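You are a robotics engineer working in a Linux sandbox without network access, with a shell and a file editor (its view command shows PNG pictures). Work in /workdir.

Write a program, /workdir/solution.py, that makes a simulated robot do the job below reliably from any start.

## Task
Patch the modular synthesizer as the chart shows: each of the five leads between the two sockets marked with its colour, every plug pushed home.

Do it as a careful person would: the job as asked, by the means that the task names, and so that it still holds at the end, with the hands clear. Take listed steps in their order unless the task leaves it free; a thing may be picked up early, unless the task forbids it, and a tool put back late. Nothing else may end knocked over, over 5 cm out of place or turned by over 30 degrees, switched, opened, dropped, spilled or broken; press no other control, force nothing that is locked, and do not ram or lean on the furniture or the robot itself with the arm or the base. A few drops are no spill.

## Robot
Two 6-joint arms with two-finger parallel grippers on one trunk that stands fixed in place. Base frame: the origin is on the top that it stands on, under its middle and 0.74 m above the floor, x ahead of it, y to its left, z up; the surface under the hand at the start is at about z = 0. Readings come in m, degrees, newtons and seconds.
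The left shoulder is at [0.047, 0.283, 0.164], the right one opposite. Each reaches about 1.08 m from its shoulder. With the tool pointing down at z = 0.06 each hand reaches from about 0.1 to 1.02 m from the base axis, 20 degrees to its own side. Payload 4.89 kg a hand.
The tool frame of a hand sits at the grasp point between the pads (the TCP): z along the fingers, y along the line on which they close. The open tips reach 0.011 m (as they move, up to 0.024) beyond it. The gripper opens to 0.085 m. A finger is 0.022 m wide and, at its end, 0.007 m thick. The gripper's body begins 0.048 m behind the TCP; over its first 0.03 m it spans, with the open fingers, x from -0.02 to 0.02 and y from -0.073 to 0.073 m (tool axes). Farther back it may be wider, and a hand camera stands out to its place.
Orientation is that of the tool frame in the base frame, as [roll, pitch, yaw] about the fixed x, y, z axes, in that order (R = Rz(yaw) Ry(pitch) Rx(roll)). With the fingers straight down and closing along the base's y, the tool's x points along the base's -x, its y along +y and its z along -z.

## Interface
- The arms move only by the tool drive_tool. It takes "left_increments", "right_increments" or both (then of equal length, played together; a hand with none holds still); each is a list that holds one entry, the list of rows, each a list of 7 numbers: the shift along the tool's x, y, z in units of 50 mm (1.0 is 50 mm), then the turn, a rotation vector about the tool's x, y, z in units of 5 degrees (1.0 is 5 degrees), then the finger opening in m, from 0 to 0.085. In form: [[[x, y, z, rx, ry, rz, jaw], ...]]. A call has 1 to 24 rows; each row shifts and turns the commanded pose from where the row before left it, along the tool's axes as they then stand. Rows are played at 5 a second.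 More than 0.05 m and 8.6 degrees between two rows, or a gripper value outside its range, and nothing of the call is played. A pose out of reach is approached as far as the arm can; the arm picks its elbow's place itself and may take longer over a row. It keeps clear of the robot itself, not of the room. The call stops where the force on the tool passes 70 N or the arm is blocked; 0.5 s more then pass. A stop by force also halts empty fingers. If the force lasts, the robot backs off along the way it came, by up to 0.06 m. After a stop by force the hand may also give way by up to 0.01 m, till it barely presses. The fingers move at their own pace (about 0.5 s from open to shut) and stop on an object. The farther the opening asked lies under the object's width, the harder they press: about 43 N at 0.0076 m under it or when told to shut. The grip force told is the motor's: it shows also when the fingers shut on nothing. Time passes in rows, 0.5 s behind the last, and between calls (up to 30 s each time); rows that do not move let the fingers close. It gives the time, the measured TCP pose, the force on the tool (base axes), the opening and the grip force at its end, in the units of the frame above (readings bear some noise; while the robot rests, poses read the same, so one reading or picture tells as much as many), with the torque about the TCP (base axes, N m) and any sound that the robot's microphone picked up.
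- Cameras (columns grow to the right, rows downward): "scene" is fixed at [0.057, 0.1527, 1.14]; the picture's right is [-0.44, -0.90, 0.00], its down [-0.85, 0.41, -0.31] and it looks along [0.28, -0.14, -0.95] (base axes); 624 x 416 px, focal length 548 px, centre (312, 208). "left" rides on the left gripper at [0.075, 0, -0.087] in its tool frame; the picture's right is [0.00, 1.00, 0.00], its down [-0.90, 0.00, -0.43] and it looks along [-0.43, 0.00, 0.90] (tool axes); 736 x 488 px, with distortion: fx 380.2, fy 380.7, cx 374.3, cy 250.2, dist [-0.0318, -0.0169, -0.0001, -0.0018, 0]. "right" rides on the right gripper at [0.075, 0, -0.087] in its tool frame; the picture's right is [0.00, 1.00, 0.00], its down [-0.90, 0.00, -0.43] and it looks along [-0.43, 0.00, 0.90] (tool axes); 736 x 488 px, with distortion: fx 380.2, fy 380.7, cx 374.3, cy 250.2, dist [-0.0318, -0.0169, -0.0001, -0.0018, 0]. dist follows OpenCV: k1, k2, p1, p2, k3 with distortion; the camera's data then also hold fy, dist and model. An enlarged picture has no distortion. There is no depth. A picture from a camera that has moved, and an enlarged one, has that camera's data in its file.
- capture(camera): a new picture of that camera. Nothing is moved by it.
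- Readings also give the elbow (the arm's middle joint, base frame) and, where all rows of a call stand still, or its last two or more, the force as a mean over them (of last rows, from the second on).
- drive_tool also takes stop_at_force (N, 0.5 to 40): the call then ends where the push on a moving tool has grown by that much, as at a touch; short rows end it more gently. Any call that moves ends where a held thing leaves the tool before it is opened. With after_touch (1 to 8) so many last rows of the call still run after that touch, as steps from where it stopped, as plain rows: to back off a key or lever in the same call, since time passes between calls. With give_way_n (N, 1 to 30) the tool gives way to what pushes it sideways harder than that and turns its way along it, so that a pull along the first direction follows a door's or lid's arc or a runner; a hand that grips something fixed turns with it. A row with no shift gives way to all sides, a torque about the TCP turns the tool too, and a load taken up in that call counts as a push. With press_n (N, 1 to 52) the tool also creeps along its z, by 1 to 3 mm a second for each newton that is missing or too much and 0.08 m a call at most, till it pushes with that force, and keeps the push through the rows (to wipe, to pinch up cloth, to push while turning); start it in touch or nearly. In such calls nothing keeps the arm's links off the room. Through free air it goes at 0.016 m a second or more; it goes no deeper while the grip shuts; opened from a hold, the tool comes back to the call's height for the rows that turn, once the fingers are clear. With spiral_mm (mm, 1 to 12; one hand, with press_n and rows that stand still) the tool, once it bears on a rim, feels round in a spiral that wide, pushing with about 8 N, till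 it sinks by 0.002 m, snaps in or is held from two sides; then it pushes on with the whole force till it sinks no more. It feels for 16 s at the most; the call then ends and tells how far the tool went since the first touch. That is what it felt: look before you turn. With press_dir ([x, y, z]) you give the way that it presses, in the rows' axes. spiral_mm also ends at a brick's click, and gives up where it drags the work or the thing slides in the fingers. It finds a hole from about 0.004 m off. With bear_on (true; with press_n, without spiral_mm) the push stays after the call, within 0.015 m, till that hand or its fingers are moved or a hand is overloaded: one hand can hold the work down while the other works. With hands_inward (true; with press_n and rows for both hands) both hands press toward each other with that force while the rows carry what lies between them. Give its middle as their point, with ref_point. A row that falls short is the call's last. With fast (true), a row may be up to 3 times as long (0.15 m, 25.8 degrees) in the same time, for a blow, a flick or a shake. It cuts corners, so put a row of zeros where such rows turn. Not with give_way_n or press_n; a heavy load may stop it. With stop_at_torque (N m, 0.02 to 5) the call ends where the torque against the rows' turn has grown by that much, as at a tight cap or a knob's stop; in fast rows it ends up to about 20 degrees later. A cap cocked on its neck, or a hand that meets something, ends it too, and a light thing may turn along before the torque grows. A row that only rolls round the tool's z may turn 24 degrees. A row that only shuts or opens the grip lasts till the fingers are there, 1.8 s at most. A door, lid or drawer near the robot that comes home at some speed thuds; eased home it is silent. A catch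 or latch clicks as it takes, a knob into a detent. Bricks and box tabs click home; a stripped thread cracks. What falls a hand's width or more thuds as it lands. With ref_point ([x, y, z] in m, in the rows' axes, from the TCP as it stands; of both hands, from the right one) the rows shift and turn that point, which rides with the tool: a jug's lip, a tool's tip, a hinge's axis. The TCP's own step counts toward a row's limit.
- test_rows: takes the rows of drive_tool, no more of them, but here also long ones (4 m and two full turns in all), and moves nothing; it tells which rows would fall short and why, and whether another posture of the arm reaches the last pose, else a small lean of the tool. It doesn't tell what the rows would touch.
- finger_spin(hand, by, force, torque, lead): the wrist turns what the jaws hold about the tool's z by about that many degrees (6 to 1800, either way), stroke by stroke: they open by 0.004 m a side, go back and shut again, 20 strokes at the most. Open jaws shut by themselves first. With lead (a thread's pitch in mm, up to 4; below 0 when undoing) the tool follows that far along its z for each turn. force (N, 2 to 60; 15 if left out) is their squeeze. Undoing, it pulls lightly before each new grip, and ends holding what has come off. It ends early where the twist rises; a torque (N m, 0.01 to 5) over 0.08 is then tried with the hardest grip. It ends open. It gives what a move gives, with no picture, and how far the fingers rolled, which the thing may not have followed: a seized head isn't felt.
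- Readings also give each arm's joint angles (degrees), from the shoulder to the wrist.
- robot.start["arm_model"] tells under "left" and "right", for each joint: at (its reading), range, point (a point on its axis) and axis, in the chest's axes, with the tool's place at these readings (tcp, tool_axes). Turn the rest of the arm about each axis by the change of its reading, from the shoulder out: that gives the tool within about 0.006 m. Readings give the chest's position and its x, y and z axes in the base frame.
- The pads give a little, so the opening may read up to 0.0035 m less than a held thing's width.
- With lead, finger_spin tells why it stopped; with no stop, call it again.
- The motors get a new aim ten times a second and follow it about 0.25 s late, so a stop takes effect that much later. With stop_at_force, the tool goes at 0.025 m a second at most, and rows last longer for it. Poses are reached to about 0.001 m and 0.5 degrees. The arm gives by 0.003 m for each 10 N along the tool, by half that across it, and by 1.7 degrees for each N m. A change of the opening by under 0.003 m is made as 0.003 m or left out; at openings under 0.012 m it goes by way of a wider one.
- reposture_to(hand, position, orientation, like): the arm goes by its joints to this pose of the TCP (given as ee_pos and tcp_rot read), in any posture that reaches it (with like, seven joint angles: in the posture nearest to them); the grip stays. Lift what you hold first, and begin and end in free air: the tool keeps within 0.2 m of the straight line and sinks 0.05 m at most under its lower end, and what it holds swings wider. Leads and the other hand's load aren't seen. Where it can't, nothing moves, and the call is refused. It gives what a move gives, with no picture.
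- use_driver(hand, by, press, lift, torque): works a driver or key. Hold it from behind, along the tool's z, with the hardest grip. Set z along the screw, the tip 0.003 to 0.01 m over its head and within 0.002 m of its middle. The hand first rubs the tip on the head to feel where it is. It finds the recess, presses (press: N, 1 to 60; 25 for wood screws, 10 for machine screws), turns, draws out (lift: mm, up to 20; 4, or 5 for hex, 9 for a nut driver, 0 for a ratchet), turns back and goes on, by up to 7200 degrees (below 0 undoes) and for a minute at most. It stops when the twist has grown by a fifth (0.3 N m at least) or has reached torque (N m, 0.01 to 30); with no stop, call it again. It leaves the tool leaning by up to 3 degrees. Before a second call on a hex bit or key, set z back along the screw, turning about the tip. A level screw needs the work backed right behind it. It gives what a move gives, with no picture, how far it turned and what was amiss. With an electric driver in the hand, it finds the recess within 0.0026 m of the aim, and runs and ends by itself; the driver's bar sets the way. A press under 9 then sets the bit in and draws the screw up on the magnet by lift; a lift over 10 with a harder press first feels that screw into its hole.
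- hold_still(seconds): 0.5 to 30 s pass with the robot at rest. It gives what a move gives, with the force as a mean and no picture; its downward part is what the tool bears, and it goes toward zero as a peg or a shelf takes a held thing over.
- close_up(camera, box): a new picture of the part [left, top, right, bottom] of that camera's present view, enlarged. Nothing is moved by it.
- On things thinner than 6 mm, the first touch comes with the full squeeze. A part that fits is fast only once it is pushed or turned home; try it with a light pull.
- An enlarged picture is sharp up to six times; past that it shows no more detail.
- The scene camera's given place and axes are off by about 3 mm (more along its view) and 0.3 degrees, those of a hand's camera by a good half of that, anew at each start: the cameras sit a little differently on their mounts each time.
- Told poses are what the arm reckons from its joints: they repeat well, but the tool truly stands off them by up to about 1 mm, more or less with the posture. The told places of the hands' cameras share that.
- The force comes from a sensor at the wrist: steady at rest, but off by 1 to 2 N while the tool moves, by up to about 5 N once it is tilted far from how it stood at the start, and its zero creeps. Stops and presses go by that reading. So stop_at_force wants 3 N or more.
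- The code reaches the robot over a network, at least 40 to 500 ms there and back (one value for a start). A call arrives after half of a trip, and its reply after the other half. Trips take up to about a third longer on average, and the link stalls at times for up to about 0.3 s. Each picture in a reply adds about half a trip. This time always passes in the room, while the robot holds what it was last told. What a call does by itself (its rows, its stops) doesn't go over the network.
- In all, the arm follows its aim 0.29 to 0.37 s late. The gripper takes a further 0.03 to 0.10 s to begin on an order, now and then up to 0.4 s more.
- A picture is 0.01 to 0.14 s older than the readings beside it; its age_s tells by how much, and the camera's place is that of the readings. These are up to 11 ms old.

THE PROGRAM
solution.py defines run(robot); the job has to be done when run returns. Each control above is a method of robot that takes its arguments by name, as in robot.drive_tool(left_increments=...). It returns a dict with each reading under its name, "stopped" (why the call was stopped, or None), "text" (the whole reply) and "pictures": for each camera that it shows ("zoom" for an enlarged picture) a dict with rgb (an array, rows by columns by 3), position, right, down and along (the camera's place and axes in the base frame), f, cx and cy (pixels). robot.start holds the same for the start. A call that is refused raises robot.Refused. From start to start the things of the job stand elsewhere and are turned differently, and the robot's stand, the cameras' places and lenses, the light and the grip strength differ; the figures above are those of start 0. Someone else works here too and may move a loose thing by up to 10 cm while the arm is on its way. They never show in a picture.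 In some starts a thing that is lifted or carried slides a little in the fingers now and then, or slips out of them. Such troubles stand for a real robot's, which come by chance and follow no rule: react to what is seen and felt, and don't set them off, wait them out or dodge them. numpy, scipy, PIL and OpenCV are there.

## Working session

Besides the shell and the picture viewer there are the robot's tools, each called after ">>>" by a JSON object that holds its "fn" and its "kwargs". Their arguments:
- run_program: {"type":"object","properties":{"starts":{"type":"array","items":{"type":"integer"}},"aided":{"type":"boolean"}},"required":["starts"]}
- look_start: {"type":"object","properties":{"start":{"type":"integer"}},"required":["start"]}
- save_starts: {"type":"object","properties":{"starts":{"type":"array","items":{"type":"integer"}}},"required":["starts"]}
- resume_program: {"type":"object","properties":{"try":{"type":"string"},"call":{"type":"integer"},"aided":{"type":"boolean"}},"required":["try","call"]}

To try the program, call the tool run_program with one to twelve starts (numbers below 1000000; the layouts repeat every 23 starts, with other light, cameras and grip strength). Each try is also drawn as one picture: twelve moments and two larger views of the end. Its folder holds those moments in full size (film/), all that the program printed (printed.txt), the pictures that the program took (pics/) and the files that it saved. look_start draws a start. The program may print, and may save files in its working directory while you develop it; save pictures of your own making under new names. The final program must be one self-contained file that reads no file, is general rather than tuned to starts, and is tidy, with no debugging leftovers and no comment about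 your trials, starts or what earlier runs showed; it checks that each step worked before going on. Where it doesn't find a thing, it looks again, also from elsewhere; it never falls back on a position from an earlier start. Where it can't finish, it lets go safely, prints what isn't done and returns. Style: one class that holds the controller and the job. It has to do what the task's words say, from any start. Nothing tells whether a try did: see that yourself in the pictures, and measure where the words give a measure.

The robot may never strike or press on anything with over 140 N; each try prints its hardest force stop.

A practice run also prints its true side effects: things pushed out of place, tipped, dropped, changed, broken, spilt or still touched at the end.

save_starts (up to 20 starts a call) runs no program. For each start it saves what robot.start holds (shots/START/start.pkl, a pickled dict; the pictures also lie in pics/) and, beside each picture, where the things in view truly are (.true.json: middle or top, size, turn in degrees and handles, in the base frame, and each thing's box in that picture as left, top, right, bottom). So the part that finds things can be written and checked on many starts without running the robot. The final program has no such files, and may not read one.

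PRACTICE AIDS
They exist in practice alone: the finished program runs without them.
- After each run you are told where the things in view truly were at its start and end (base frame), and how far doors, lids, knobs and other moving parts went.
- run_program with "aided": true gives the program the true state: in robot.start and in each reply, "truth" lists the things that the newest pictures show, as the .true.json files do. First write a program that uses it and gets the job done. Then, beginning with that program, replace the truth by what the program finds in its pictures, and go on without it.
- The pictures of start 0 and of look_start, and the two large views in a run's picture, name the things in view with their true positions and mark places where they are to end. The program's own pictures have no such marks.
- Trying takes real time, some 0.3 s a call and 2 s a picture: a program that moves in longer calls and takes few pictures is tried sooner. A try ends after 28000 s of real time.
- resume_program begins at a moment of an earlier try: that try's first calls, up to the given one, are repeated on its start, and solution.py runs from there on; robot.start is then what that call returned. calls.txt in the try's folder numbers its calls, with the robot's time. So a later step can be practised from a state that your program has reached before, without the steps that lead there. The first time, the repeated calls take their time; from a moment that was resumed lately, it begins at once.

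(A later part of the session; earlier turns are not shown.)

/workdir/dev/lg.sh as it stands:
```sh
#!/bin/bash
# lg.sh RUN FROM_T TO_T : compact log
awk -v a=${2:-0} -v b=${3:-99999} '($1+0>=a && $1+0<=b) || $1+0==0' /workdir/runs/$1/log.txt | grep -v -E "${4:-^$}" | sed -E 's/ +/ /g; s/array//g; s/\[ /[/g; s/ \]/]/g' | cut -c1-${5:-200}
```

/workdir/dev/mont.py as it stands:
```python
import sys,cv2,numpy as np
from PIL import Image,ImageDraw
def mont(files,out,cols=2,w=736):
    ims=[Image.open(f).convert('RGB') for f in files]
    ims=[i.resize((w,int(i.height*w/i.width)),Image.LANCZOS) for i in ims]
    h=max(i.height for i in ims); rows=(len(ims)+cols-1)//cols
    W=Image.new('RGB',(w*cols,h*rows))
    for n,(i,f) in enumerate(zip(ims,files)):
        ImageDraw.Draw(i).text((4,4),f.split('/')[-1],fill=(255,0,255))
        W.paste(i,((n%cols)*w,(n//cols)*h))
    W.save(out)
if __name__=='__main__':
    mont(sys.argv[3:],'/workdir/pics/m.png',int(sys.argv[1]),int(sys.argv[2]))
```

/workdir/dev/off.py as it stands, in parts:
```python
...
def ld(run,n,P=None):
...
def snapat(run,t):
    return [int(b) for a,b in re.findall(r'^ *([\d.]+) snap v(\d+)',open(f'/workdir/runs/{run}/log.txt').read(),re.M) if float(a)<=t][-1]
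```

```bash
cd /workdir; cat > /tmp/a.py <<'E'
from off import *
for t in (474.2,960,1700):
    n=snapat('025_start47',t); print(n, glob.glob(f'/workdir/runs/025_start47/v{n:03d}_*.jpg'))
    P,v=ld('025_start47',n); print({c:[((p.tip*1000).round(),p.axis.round(2)) for p in ps] for c,ps in P.loose.items()}); print(P.case,P.chart,P.wall)
E
dev/py /tmp/a.py; dev/lg.sh 025_start47 1300 99999 'cand|  at |snap|slide|probe|STOP|jaw|standing|pushed|hold |seen|still|down' 210 | head -20;  ls runs/025_start47/s*.jpg | tr '\n' ' '
```

```text
48 ['/workdir/runs/025_start47/v048_l.jpg']
{'red': [(array([147.,  82.,   7.]), array([ 0.49, -0.87, -0.  ])), (array([189., 105.,   7.]), array([ 0.49, -0.87,  0.  ]))], 'yellow': [(array([377., 258.,   7.]), array([-0.76, -0.65,  0.  ])), (array([339., 287.,   7.]), array([-0.79, -0.61,  0.  ]))], 'green': [(array([636., 189.,   7.]), array([ 0.31, -0.95,  0.  ])), (array([508., 143.,   7.]), array([-0.24, -0.97,  0.  ]))], 'blue': [(array([ 178., -198.,    7.]), array([-0.25,  0.97,  0.  ]))], 'purple': []}
namespace(middle=array([ 0.37, -0.01,  0.03]), axes=array([[ 1.,  0.,  0.],
       [-0.,  1.,  0.],
       [ 0.,  0.,  1.]]), half=array([0.11, 0.2 , 0.03])) namespace(middle=array([ 0.69, -0.02,  0.08]), axes=array([[ 0.5 ,  0.03, -0.87],
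       [-0.02,  1.  ,  0.03],
       [ 0.87,  0.  ,  0.5 ]]), half=array([0.15, 0.21, 0.1 ])) 0.6960050074818613
77 ['/workdir/runs/025_start47/v077_l.jpg']
{'red': [], 'yellow': [(array([339., 290.,   7.]), array([-0.81, -0.59,  0.  ])), (array([362., 281.,   7.]), array([-0.87, -0.49,  0.  ]))], 'green': [(array([508., 144.,   7.]), array([-0.25, -0.97,  0.  ])), (array([636., 189.,   7.]), array([ 0.31, -0.95,  0.  ]))], 'blue': [(array([ 222., -179.,    7.]), array([-0.24,  0.97, -0.  ])), (array([ 177., -197.,    7.]), array([-0.24,  0.97,  0.  ]))], 'purple': []}
namespace(middle=array([ 0.37, -0.01,  0.03]), axes=array([[ 1.,  0.,  0.],
       [-0.,  1.,  0.],
       [ 0.,  0.,  1.]]), half=array([0.11, 0.2 , 0.03])) namespace(middle=array([ 0.69, -0.02,  0.08]), axes=array([[ 0.5 ,  0.03, -0.87],
       [-0.02,  1.  ,  0.03],
       [ 0.87,  0.  ,  0.5 ]]), half=array([0.15, 0.21, 0.1 ])) 0.6960050074818613
131 ['/workdir/runs/025_start47/v131_l.jpg']
{'red': [], 'yellow': [(array([362., 281.,   7.]), array([-0.88, -0.48,  0.  ])), (array([339., 290.,   7.]), array([-0.81, -0.59,  0.  ]))], 'green': [(array([509., 144.,   7.]), array([-0.24, -0.97,  0.  ])), (array([637., 190.,   7.]), array([ 0.32, -0.95, -0.  ]))], 'blue': [], 'purple': []}
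namespace(middle=array([ 0.37, -0.01,  0.03]), axes=array([[ 1.,  0.,  0.],
       [-0.,  1.,  0.],
       [ 0.,  0.,  1.]]), half=array([0.11, 0.2 , 0.03])) namespace(middle=array([ 0.69, -0.02,  0.08]), axes=array([[ 0.5 ,  0.03, -0.87],
       [-0.02,  1.  ,  0.03],
       [ 0.87,  0.  ,  0.5 ]]), half=array([0.15, 0.21, 0.1 ])) 0.6960050074818613
1303.0 INSERT right blue 7 [386.57 -14.75 60.85] [0. 1. 0.]
1341.7 order [(3.0, 'yellow'), (3.0, 'green')]
1341.7 choices []
1359.4 choices []
1359.4 SETBACK no green plug can be gripped
1370.4 order [(3.0, 'yellow'), (3.0, 'green')]
1370.4 choices []
1380.1 choices []
1380.1 SETBACK no green plug can be gripped
1394.0 order [(3.0, 'yellow'), (3.0, 'green')]
1394.0 choices []
1404.1 choices []
1404.1 SETBACK no green plug can be gripped
1417.9 order [(3.0, 'yellow'), (3.0, 'green')]
1417.9 choices []
1429.8 choices []
1429.8 SETBACK no green plug can be gripped
1442.8 order [(3.0, 'yellow'), (6.0, 'green')]
1442.8 choices []
1451.9 choices []
runs/025_start47/s0124.jpg runs/025_start47/s0139.jpg runs/025_start47/s0150.jpg runs/025_start47/s0167.jpg runs/025_start47/s0293.jpg runs/025_start47/s0379.jpg runs/025_start47/s0426.jpg runs/025_start47/s0438.jpg runs/025_start47/s0456.jpg runs/025_start47/s0474.jpg runs/025_start47/s0498.jpg runs/025_start47/s0515.jpg runs/025_start47/s0617.jpg runs/025_start47/s0654.jpg runs/025_start47/s0666.jpg runs/025_start47/s0822.jpg runs/025_start47/s0959.jpg runs/025_start47/s0977.jpg runs/025_start47/s0996.jpg runs/025_start47/s1018.jpg runs/025_start47/s1203.jpg runs/025_start47/s1359.jpg runs/025_start47/s1380.jpg runs/025_start47/s1404.jpg runs/025_start47/s1429.jpg runs/025_start47/s1451.jpg runs/025_start47/s1478.jpg runs/025_start47/s1499.jpg runs/025_start47/s1520.jpg runs/025_start47/s1544.jpg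 runs/025_start47/s1575.jpg runs/025_start47/s1599.jpg runs/025_start47/s1620.jpg runs/025_start47/s1641.jpg runs/025_start47/s1663.jpg runs/025_start47/s1684.jpg runs/025_start47/s1701.jpg runs/025_start47/s1724.jpg runs/025_start47/s1746.jpg runs/025_start47/s1769.jpg runs/025_start47/s1792.jpg runs/025_start47/s1816.jpg runs/025_start47/s1838.jpg runs/025_start47/s1858.jpg runs/025_start47/s1882.jpg runs/025_start47/s1905.jpg runs/025_start47/s1925.jpg runs/025_start47/s1950.jpg runs/025_start47/s1975.jpg runs/025_start47/s1996.jpg runs/025_start47/s2009.jpg 
```

```bash
cd /workdir; python3 dev/mont.py 2 730 runs/025_start47/v048_l.jpg runs/025_start47/v077_l.jpg runs/025_start47/s1359.jpg runs/025_start47/v131_l.jpg
```

```text
(no output)
```

View /workdir/pics/m.png

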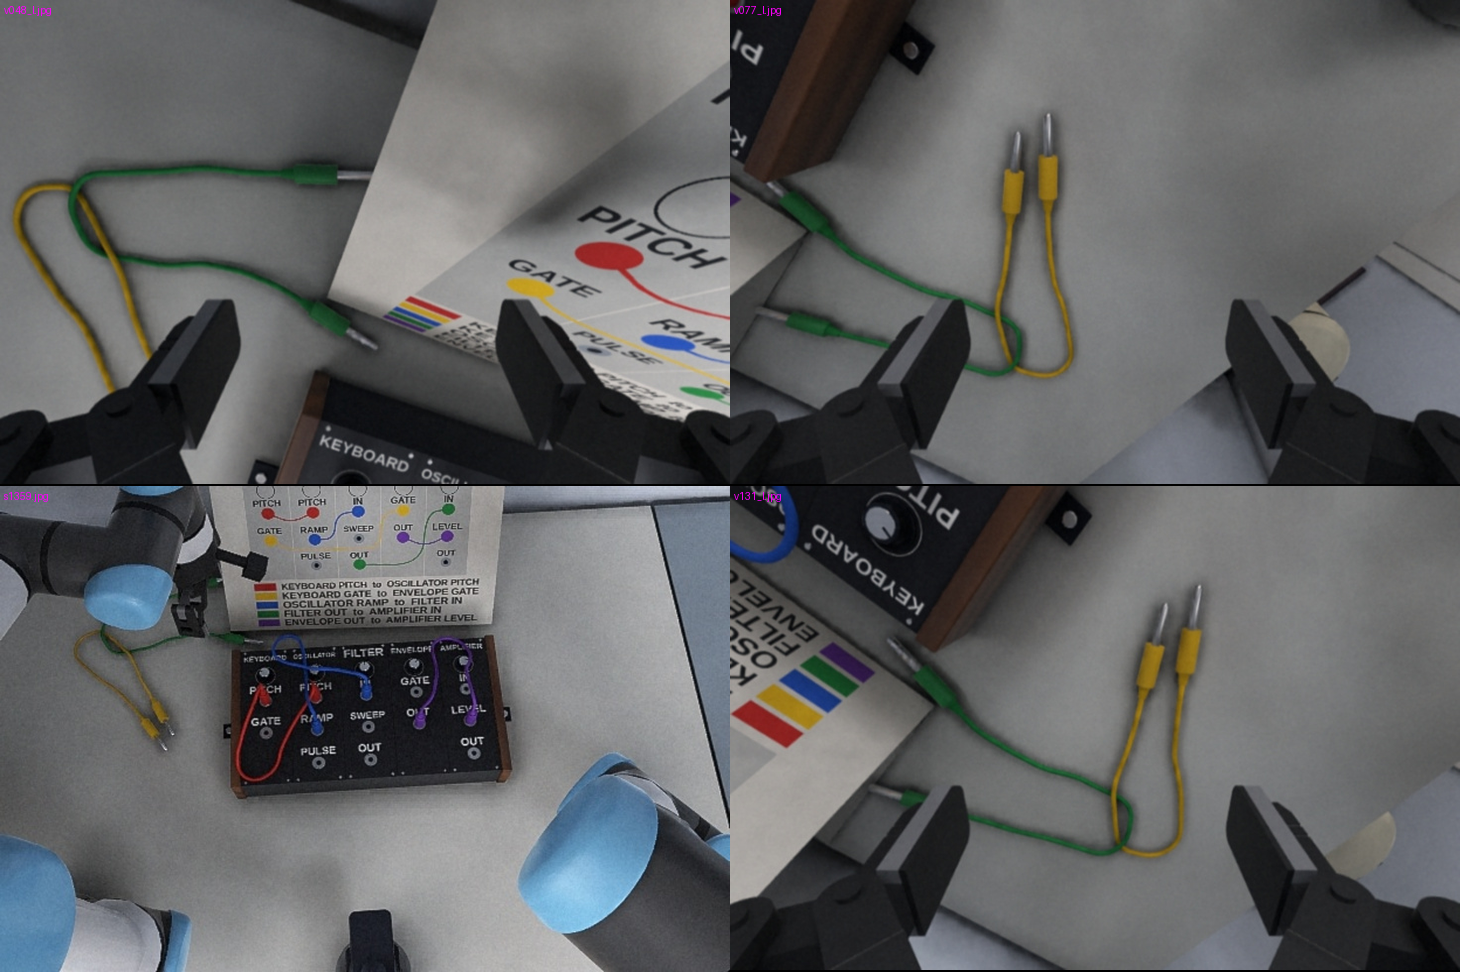

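```bash
cd /workdir; cat src/4_pictures.py
```

```text
    # ------------------------------------------------------------------ pictures

    def snap(self, hand):
        return self.develop(hand, self.robot.capture(camera=hand)["pictures"][hand])

    def develop(self, hand, picture):
        """Turn a picture into a view: free of distortion and colour cast, with what may hide things in it."""
        f, cx, cy = picture["f"], picture["cx"], picture["cy"]
        lens = np.array([[f, 0, cx], [0, f, cy], [0, 0, 1]])
        taken = np.array([[f, 0, cx], [0, picture.get("fy", f), cy], [0, 0, 1]])
        distortion = np.array(picture.get("dist", np.zeros(5)), float)
        rgb = cv2.undistort(np.asarray(picture["rgb"], np.float32), taken, distortion, None, lens)
        if hand not in self.white:
            pixels = cv2.blur(rgb, (5, 5))[::4, ::4].reshape(-1, 3)
            value = pixels.max(axis=1)
            grey = pixels[(pixels.min(axis=1) > 0.6 * value) & (value > np.median(value)) & (value < 250)]
            self.white[hand] = np.median(grey / grey.mean(axis=1, keepdims=True), axis=0).astype(np.float32)
        axes = Rotation.from_matrix(np.array([picture[key] for key in ("right", "down", "along")])).as_matrix()
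        state = self.state(hand)
        eye = state.place - self.mount[hand][6:] + state.axes @ CAMERA
        view = Record(hand=hand, rgb=cv2.GaussianBlur(rgb / self.white[hand], (0, 0), 0.7), f=f, lens=lens,
                      centre=np.array([cx, cy]), told=(eye, axes),
                      fingers=[box for side in HANDS for box in self.finger_boxes(side)], tints={})
        self.mount_view(view, self.mount[hand])
        self.dump(view)  #D
        return view

    @staticmethod
    def mount_view(view, mount):
        """Correct a view's pose by its camera's shift and turn on the mount, and by its arm's offset."""
        eye, axes = view.told
        view.eye = eye + mount[:3] @ axes + mount[6:]
        view.axes = Rotation.from_rotvec(mount[3:6]).as_matrix() @ axes

    @staticmethod
    def project(view, points):
        local = (points - view.eye) @ view.axes.T
        return view.centre + view.f * local[..., :2] / np.maximum(local[..., 2:], 1e-3)

    @staticmethod
    def rays(view, pixels):
        return unit((np.asarray(pixels) - view.centre) / view.f @ view.axes[:2] + view.axes[2])

    def on_plane(self, view, pixels, point, normal=UP):
        rays = self.rays(view, pixels)
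        return view.eye + rays * ((point - view.eye) @ normal / (rays @ normal))[..., None]

    def triangulate(self, sightings):
        """The point nearest to the rays of (view, pixel) pairs, and how far the worst ray misses it."""
        rays = [(view.eye, self.rays(view, pixel)) for view, pixel in sightings]
        across = [np.eye(3) - np.outer(ray, ray) for _, ray in rays]
        point = np.linalg.solve(sum(across) + 1e-9 * np.eye(3), sum(m @ eye for m, (eye, _) in zip(across, rays)))
        return point, max(norm(m @ (point - eye)) for m, (eye, _) in zip(across, rays))

    @staticmethod
    def sample(image, pixels):
        return map_coordinates(image, [pixels[..., 1], pixels[..., 0]], order=1, cval=0.0)

    def visible(self, view, points):
        pixels = self.project(view, points)
        seen = np.all((pixels > 3) & (pixels < np.array(view.rgb.shape[1::-1]) - 4), axis=-1)
        for box in view.fingers + ([self.case] if self.case else []):
            seen &= ~box_hides(box, view.eye, points)
        return seen

    @staticmethod
    def tint(view, colour):
        """How strongly each pixel shows the colour, and the mask of the pixels that have it."""
        if colour not in view.tints:
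            red, green, blue = cv2.split(view.rgb)
            a, b, hue = red - (green + blue) / 2, (green - blue) * 0.866, np.radians(HUES[colour])
            along, across = a * np.cos(hue) + b * np.sin(hue), b * np.cos(hue) - a * np.sin(hue)
            strength = np.maximum(along - 1.5 * np.abs(across), 0).astype(np.float32)
            mask = strength > 0.3 * np.maximum(np.maximum(red, green), blue) + 4
            view.tints[colour] = Record(strength=strength, mask=mask.astype(np.float32))
        return view.tints[colour]

    def other_lead(self, view, colour, pixels):
        """Whether a lead of another colour shows at these pixels, and so may hide this one."""
        return sum(self.sample(self.tint(view, name).mask, pixels) for name in HUES if name != colour) > 0.5

    def blobs(self, view, colour, thickness):
        """Patches of a colour that are thicker than so many pixels (a number, or one for each pixel)."""
        mask = cv2.morphologyEx(self.tint(view, colour).mask.astype(np.uint8), cv2.MORPH_CLOSE, np.ones((3, 3)))
        depth = cv2.distanceTransform(mask, cv2.DIST_L2, cv2.DIST_MASK_PRECISE)
        count, labels = cv2.connectedComponents((2 * depth - 1 > thickness).astype(np.uint8))
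        found = []
        for label in range(1, count):
            rows, columns = np.nonzero(labels == label)
            radius = depth[rows, columns].max()
            pixels = np.column_stack([columns, rows])
            middle = np.average(pixels, axis=0, weights=depth[rows, columns] ** 2)
            seeds = []
            for index in np.argsort(norm(pixels - middle) / 20 - depth[rows, columns]):
                seed = Record(pixel=pixels[index], radius=depth[rows[index], columns[index]])
                if seed.radius > 0.75 * radius and all(norm(seed.pixel - old.pixel) > old.radius for old in seeds):
                    seeds.append(seed)
            found.append(Record(pixel=middle, radius=radius, reach=norm(pixels - middle).max(), seeds=seeds))
        return found

    # ------------------------------------------------------------------ finding the synthesizer and the chart

    def find_rings(self, view, height):
        """Pixels of the sockets in a view: bright rings round a dark hole, on a dark panel."""
        step, corner, size = 0.001, np.array([0.0, -0.5, height]), (750, 1000)
        to_view = view.lens @ view.axes @ np.column_stack([step * AHEAD, step * LEFT, corner - view.eye])
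        plan = cv2.warpPerspective(view.rgb.min(axis=2), to_view, size, flags=cv2.INTER_LINEAR | cv2.WARP_INVERSE_MAP,
                                   borderValue=255)

        def around(radius):
            shifts = [np.round(radius / step * heading(angle)[:2]).astype(int) for angle in np.arange(12) * np.pi / 6]
            return np.sort([np.roll(plan, shift, axis=(0, 1)) for shift in shifts], axis=0)

        ring, outside = around(0.0065)[2], around(0.0108)[9]
        score = cv2.blur((ring - np.maximum(outside, cv2.blur(plan, (3, 3)))) / (ring + 20), (3, 3))
        rows, columns = np.nonzero((score == cv2.dilate(score, np.ones((21, 21)))) & (score > 0.15))
        offsets = np.stack(np.meshgrid(*[np.arange(-5, 5.1, 0.25)] * 2), axis=-1).reshape(-1, 2)
        offsets = offsets[norm(offsets) < 4.6]
        holes = []
        for middle in np.column_stack([columns, rows]).astype(float):
            for _ in range(5):
                grey = self.sample(plan, middle + offsets)
                dark = np.clip(np.percentile(grey, 55) - grey, 0, None) + 1e-6
                middle = middle + dark @ offsets / dark.sum()
            holes.append(corner + step * np.append(middle, 0))
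        return self.project(view, np.reshape(holes, (-1, 3)))

    def measure_panel(self, views):
        """Fit the sockets, and the cameras' true places on their mounts, to the rings that the views agree on."""
        tracks = []
        for view in views:
            for pixel in self.find_rings(view, CASE_HEIGHT):
                point = self.on_plane(view, pixel, CASE_HEIGHT * UP)
                near = [track for track in tracks if norm(track.point - point) < 0.015]
                if not near:
                    tracks.append(Record(point=point, sightings=[]))
                (near or tracks[-1:])[0].sightings.append((view, pixel))
        tracks = [track for track in tracks
                  if len(track.sightings) >= max(2, 0.6 * sum(self.visible(view, track.point) for view in views))
                  and self.triangulate(track.sightings)[1] < 0.008]
        tracks = [track for track in tracks if not any(
            norm(track.point - other.point) < 0.035 and len(other.sightings) > len(track.sightings) for other in tracks)]
        if len(tracks) < 2 * len(HUES):
            return False

        def unpack(values):
            points = np.column_stack([values[19:].reshape(-1, 2), np.full(len(tracks), values[18])])
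            return {"left": values[:9], "right": values[9:18]}, points

        def misfit(values):
            mounts, points = unpack(values)
            for view in views:
                self.mount_view(view, mounts[view.hand])
            errors = [(self.project(view, point) - pixel) / 0.5
                      for track, point in zip(tracks, points) for view, pixel in track.sightings]
            return np.concatenate(errors + [values[:18] / np.tile(np.repeat([0.0015, 0.003, 0.0005], 3), 2)])

        first = np.concatenate([np.zeros(18), [CASE_HEIGHT]] + [track.point[:2] for track in tracks])
        fit = least_squares(misfit, first, loss="soft_l1", x_scale=0.001)
        self.log("panel", len(tracks), "rms", np.sqrt(np.mean(misfit(fit.x) ** 2)) * 0.5, fit.x[:19] * 1000)  #D
        self.mount, self.sockets = unpack(fit.x)
        steps = np.array([b - a for a, b in itertools.combinations(self.sockets, 2)])
        angles = np.arctan2(steps[:, 1], steps[:, 0])
        trial = np.radians(np.arange(-30, 30, 0.1))
        yaw = trial[np.argmax(np.exp(20 * (np.cos(4 * (angles - trial[:, None])) - 1)) @ norm(steps))]
        axes = spin(UP, yaw)
        local = self.sockets @ axes
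        low = local.min(axis=0) * [1, 1, 0] - [CASE_FRONT, CASE_SIDE, 0]
        high = local.max(axis=0) * [1, 1, 0] + [CASE_BACK, CASE_SIDE, CASE_HEIGHT]
        self.case = Record(middle=axes @ (low + high) / 2, axes=axes, half=(high - low) / 2)
        last_row = self.sockets[local[:, 0] > local[:, 0].max() - 0.01]
        knobs = last_row + axes[:, 0] * KNOB_BEHIND + 0.004 * UP
        brackets = [level(self.case.middle) + sign * axes[:, 1] * (self.case.half[1] + 0.007) - 0.006 * UP
                    for sign in (1, -1)]
        self.bumps = np.array([[*point, 0.015] for point in (*knobs, *brackets)])
        return True

    def read_chart(self, views):
        """Find the chart's coloured dots in two views and lay their pattern over the sockets."""
        dots = []
        for colour in HUES:
            rounds = [[blob for blob in self.blobs(view, colour, 7) if blob.reach < blob.radius - 2] for view in views]
            for a, b in itertools.product(*rounds):
                point, miss = self.triangulate([(views[0], a.pixel), (views[1], b.pixel)])
                if miss < 0.002 and 0.03 < point[2] < CHART_HEIGHT and point[0] > self.case.middle[0]:
                    dots.append((colour, point))
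        points = np.reshape([point for _, point in dots], (-1, 3))
        self.log("dots", len(dots))  #D
        if len(dots) < 2 * len(HUES):
            return False
        planes = [(a, unit(cross(b - a, c - a))) for a, b, c in itertools.combinations(points, 3)
                  if norm(cross(b - a, c - a)) > 0.002]
        planes = [(a, normal) for a, normal in planes if abs(normal[1]) < 0.6]
        if not planes:
            return False
        on_sheet = max((np.abs((points - a) @ normal) < 0.004 for a, normal in planes), key=np.sum)
        colours, points = [colour for (colour, _), keep in zip(dots, on_sheet) if keep], points[on_sheet]
        if any(colours.count(colour) != 2 for colour in HUES):
            return False
        origin = points.mean(axis=0)
        normal = np.linalg.svd(points - origin)[2][2]
        sheet = frame(normal * -np.sign(normal[0]), UP)
        drawn = (points - origin) @ sheet[:, :2]
        real = ((self.sockets - self.case.middle) @ self.case.axes)[:, :2]

        best = None
        for scale in itertools.product(np.arange(0.5, 1.6, 0.05), repeat=2):
            for anchor in real:
                nearest = norm(((drawn - drawn[0]) / scale + anchor)[:, None] - real).argmin(axis=1)
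                if len(set(nearest)) < len(drawn) or (best and np.array_equal(nearest, best.nearest)):
                    continue
                plane = np.column_stack([real, np.ones(len(real))])
                mapping = np.linalg.lstsq(plane[nearest], drawn, rcond=None)[0]
                if norm(plane[nearest] @ mapping - drawn).max() > 0.005 or np.abs(mapping[[0, 1], [1, 0]]).max() > 0.1:
                    continue
                spare = origin + np.delete(plane, nearest, axis=0) @ mapping @ sheet[:, :2].T
                grey = views[0].rgb.mean(axis=2)
                hole, paper = (self.sample(grey, self.project(views[0], spare + shift * sheet[:, 1]))
                               for shift in (0, 0.012))
                marked = np.sum(hole < 0.75 * paper)
                if not best or marked > best.marked:
                    best = Record(nearest=nearest, marked=marked, middle=origin + sheet[:, 1] * mapping[2, 1])
        if not best:
            return False
        self.patch = {colour: [int(i) for i, name in zip(best.nearest, colours) if name == colour] for colour in HUES}
        foot = best.middle - sheet[:, 0] * best.middle[2] / sheet[2, 0]
        half = np.array([CHART_HEIGHT / sheet[2, 0] / 2, CHART_WIDTH / 2, 0.1])
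        self.chart = Record(middle=foot + sheet @ (half * [1, 0, -1]), axes=sheet, half=half)
        self.wall = (foot + sheet[:, 0] * 2 * half[0])[0] + 0.02
        return True

    # ------------------------------------------------------------------ finding plugs

    def outline(self, view, plug):
        """Points on the edge of a plug's barrel and tail as the view sees it, and directions out of that edge."""
        towards = view.eye - point_on(plug, BARREL_MIDDLE)
        near = unit(towards - plug.axis * (towards @ plug.axis))
        across = cross(plug.axis, near)
        points, outward = [], []
        stations = [(s, BARREL_RADIUS) for s in np.linspace(PIN_END + 0.003, BARREL_END - 0.003, 6)]
        if abs(unit(towards) @ plug.axis) < 0.75:
            stations += [(BARREL_END + 0.006, 0.0039), (BARREL_END + 0.009, 0.0035)]
        for side in (across, -across):
            for station, radius in stations:
                points.append(point_on(plug, station) + radius * side)
                outward.append(side)
            for station, sign in ((PIN_END, 1), (BARREL_END, -1)):
                rim = point_on(plug, station)
                facing = unit(view.eye - rim) @ plug.axis * sign
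                bulge = -near if facing > 0 else near
                angles = (52, 62) if sign < 0 else (35, 45, 55) if facing > 0 else (8, 24, 40)
                for angle in np.radians(angles):
                    radial = np.cos(angle) * bulge + np.sin(angle) * side
                    tangent = cross(plug.axis, radial)
                    normal = unit(cross(tangent, view.eye - rim))
                    points.append(rim + BARREL_RADIUS * radial)
                    outward.append(normal * np.sign(normal @ (radial + sign * plug.axis)))
        return np.array(points), np.array(outward)

    def edges(self, view, colour, plug, search):
        """Where the colour really ends near the points of a plug's outline that are in sight."""
        points, outward = self.outline(view, plug)
        seen = self.visible(view, points) & self.visible(view, points + 0.001 * outward)
        points, outward = points[seen], outward[seen]
        pixels = self.project(view, points)
        normals = unit(self.project(view, points + 0.0005 * outward) - pixels)
        reach = max(search * view.f / norm(view.eye - plug.tip), 2.0) + 1
        offsets = np.arange(-reach, reach + 0.01, 0.25)
        probes = pixels[:, None] + offsets[:, None] * normals[:, None]
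        tint = self.tint(view, colour)
        strength = self.sample(tint.strength, probes)
        fall = -gaussian_filter1d(strength, 2, axis=1, order=1, mode="nearest") * 4
        fall *= self.sample(tint.mask, probes - 2 * normals[:, None]) > 0.5
        peak, each = np.argmax(fall, axis=1), np.arange(len(points))
        good = fall[each, peak] > 0.08 * strength.max(axis=1) + 1.5
        good &= (peak > 1) & (peak < len(offsets) - 2)
        good &= self.sample(tint.mask, probes[each, peak] + 3.5 * normals) < 0.5
        borders = np.where(good[:, None], probes[each, peak], pixels)
        clear = ~(self.other_lead(view, colour, borders + 1.5 * normals) | self.other_lead(view, colour, borders + 3 * normals))
        good &= clear
        return Record(points=points[good], ends=np.sign(np.round(outward[good] @ plug.axis, 3)), normals=normals[good],
                      pixels=borders[good], expected=clear.sum())

    def fit_plug(self, views, colour, guess, spread=(0.01, 0.01, 0.01, 0.5, 0.5), sideways=None, search=0.005):
        """Move a guessed plug till its outline lies on the edges in the views; None if there are hardly any.

        The spread tells how far off the guess may be: shifted lengthwise, sideways and across; turned sideways
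        and across. Sideways is level unless given. Shading draws the edges in, which is fitted along.
        """
        pivot = point_on(guess, BARREL_MIDDLE)
        sideways = cross(guess.axis, UP) + 1e-6 * LEFT if sideways is None else sideways
        axes = frame(guess.axis, sideways)[:, [2, 0, 1]]
        prior = np.array([*spread, 0.5, 0.001])

        def placed(values):
            axis = unit(guess.axis + axes[:, 1:] @ values[3:5])
            return Record(tip=pivot + axes @ values[:3] + axis * BARREL_MIDDLE, axis=axis)

        def errors(values, plug, found):
            moved = placed(values)
            turn = frame(plug.axis, sideways) @ frame(moved.axis, sideways).T
            points = [(edge.points - plug.tip - np.outer(edge.ends * values[6], plug.axis)) @ turn + moved.tip
                      for edge in found]
            return values[5] - EDGE_INSET + np.concatenate([
                np.sum((self.project(view, part) - edge.pixels) * edge.normals, axis=1)
                for view, part, edge in zip(views, points, found)])

        values = np.zeros(7)
        for reach in (search, search, search / 2, 0.0018, 0.0015):
            plug = placed(values)
            found = [self.edges(view, colour, plug, reach) for view in views]
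            if sum(len(edge.points) for edge in found) < 6:
                return None
            for _ in range(4):
                error = errors(values, plug, found)
                slope = np.column_stack([(errors(values + step, plug, found) - error) / 1e-5 for step in 1e-5 * np.eye(7)])
                weight = 2 / (1 + (error / (reach * 600)) ** 2)
                values = values - np.linalg.solve(slope.T * weight @ slope + np.diag(prior ** -2.0),
                                                  slope.T @ (weight * error) + values / prior ** 2)
        close = np.split(np.abs(errors(values, plug, found)) < 1.5, np.cumsum([len(edge.points) for edge in found])[:-1])
        plug = placed(values)
        plug.support = min(int(part.sum()) for part in close)
        plug.match = min((part.sum() + 1) / (edge.expected + 1) for part, edge in zip(close, found))
        plug.foot = sum(int(np.sum(part & (edge.ends > 0))) for part, edge in zip(close, found))
        plug.inset = values[5:] * [1, 1000]  #D
        return plug

    def likeness(self, views, colour, middle, axes):
        """For each axis, how much the views look like a plug with this barrel middle that points that way."""
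        score = np.zeros(len(axes))
        for view in views:
            mask = self.tint(view, colour).mask
            across = unit(np.cross(axes, view.eye - middle))
            for stations, sideways, weight in (((0.031, 0.037, 0.051, 0.057), (-0.0045, 0, 0.0045), 1.0),
                                               ((0.032, 0.044, 0.056), (-0.010, 0.010), -0.5),
                                               ((0.065, 0.070, 0.076), (0,), 0.4),
                                               ((0.068,), (-0.007, 0.007), -0.2),
                                               ((0.008, 0.014, 0.020), (0,), -0.4)):
                points = np.array([middle + (BARREL_MIDDLE - station) * axes + offset * across
                                   for station in stations for offset in sideways])
                pixels = self.project(view, points)
                shown = np.where(self.visible(view, points), self.sample(mask, pixels), 0.5)
                shown = np.maximum(shown, 0.5 * self.other_lead(view, colour, pixels) * (weight > 0))
                score += weight * shown.mean(axis=0)
        return score / len(views)

    def find_plugs(self, views, colour):
        """The plugs of a colour that two views both show, the most certain first."""
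        seeds = []
        for view in views:
            rows, columns = np.indices(view.rgb.shape[:2])
            sink = ((columns - view.centre[0]) * view.axes[0, 2] + (rows - view.centre[1]) * view.axes[1, 2]
                    + view.f * view.axes[2, 2])
            per_metre = np.maximum(-sink, 0.3 * view.f) / max(view.eye[2] - 0.02, 0.05)
            seeds.append([seed for blob in self.blobs(view, colour, 0.009 * per_metre) for seed in blob.seeds])
        index = np.arange(400) + 0.5
        rise = 1 - index / 200
        directions = np.column_stack([np.sqrt(1 - rise ** 2) * wave(2.39996 * index) for wave in (np.cos, np.sin)]
                                     + [rise])

        def on_chart(middle):
            return self.chart and box_distance(self.chart, middle) < (0.003 if middle[2] < 0.02 else 0.012)

        guesses = []
        for a, b in itertools.product(*seeds):
            middle, miss = self.triangulate([(views[0], a.pixel), (views[1], b.pixel)])
            sizes = [seed.radius * ((middle - view.eye) @ view.axes[2]) / view.f for seed, view in zip((a, b), views)]
            if (miss < 0.003 and -0.03 < middle[2] < 0.4 and 0.005 < min(sizes) and max(sizes) < 0.012
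                    and not on_chart(middle)):
                score = self.likeness(views, colour, middle, directions) - 0.1 * np.abs(rise)
                guesses.append((score.max(), middle, directions[np.argmax(score)]))

        def known(middle):
            return any(norm(self.project(view, middle) - self.project(view, point_on(other, BARREL_MIDDLE)))
                       < 0.011 * view.f / norm(middle - view.eye) for other in plugs for view in views)

        plugs = []
        for _, middle, axis in sorted(guesses, key=lambda guess: -guess[0])[:12]:
            plug = not known(middle) and self.fit_plug(views, colour, Record(tip=middle + axis * BARREL_MIDDLE, axis=axis))
            if plug:
                middle = point_on(plug, BARREL_MIDDLE)
                score, reverse = self.likeness(views, colour, middle, np.array([plug.axis, -plug.axis]))
                self.log("  cand", colour, middle * 1000, plug.axis, score, reverse, plug.match, plug.support, plug.inset)  #D
                if (plug.match > 0.4 and score > max(reverse + 0.15, 0.8) and score + plug.match > 1.7 and plug.support > 5
                        and middle[2] > 0 and not on_chart(middle) and not known(middle)):
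                    plugs.append(plug)
        return plugs
```

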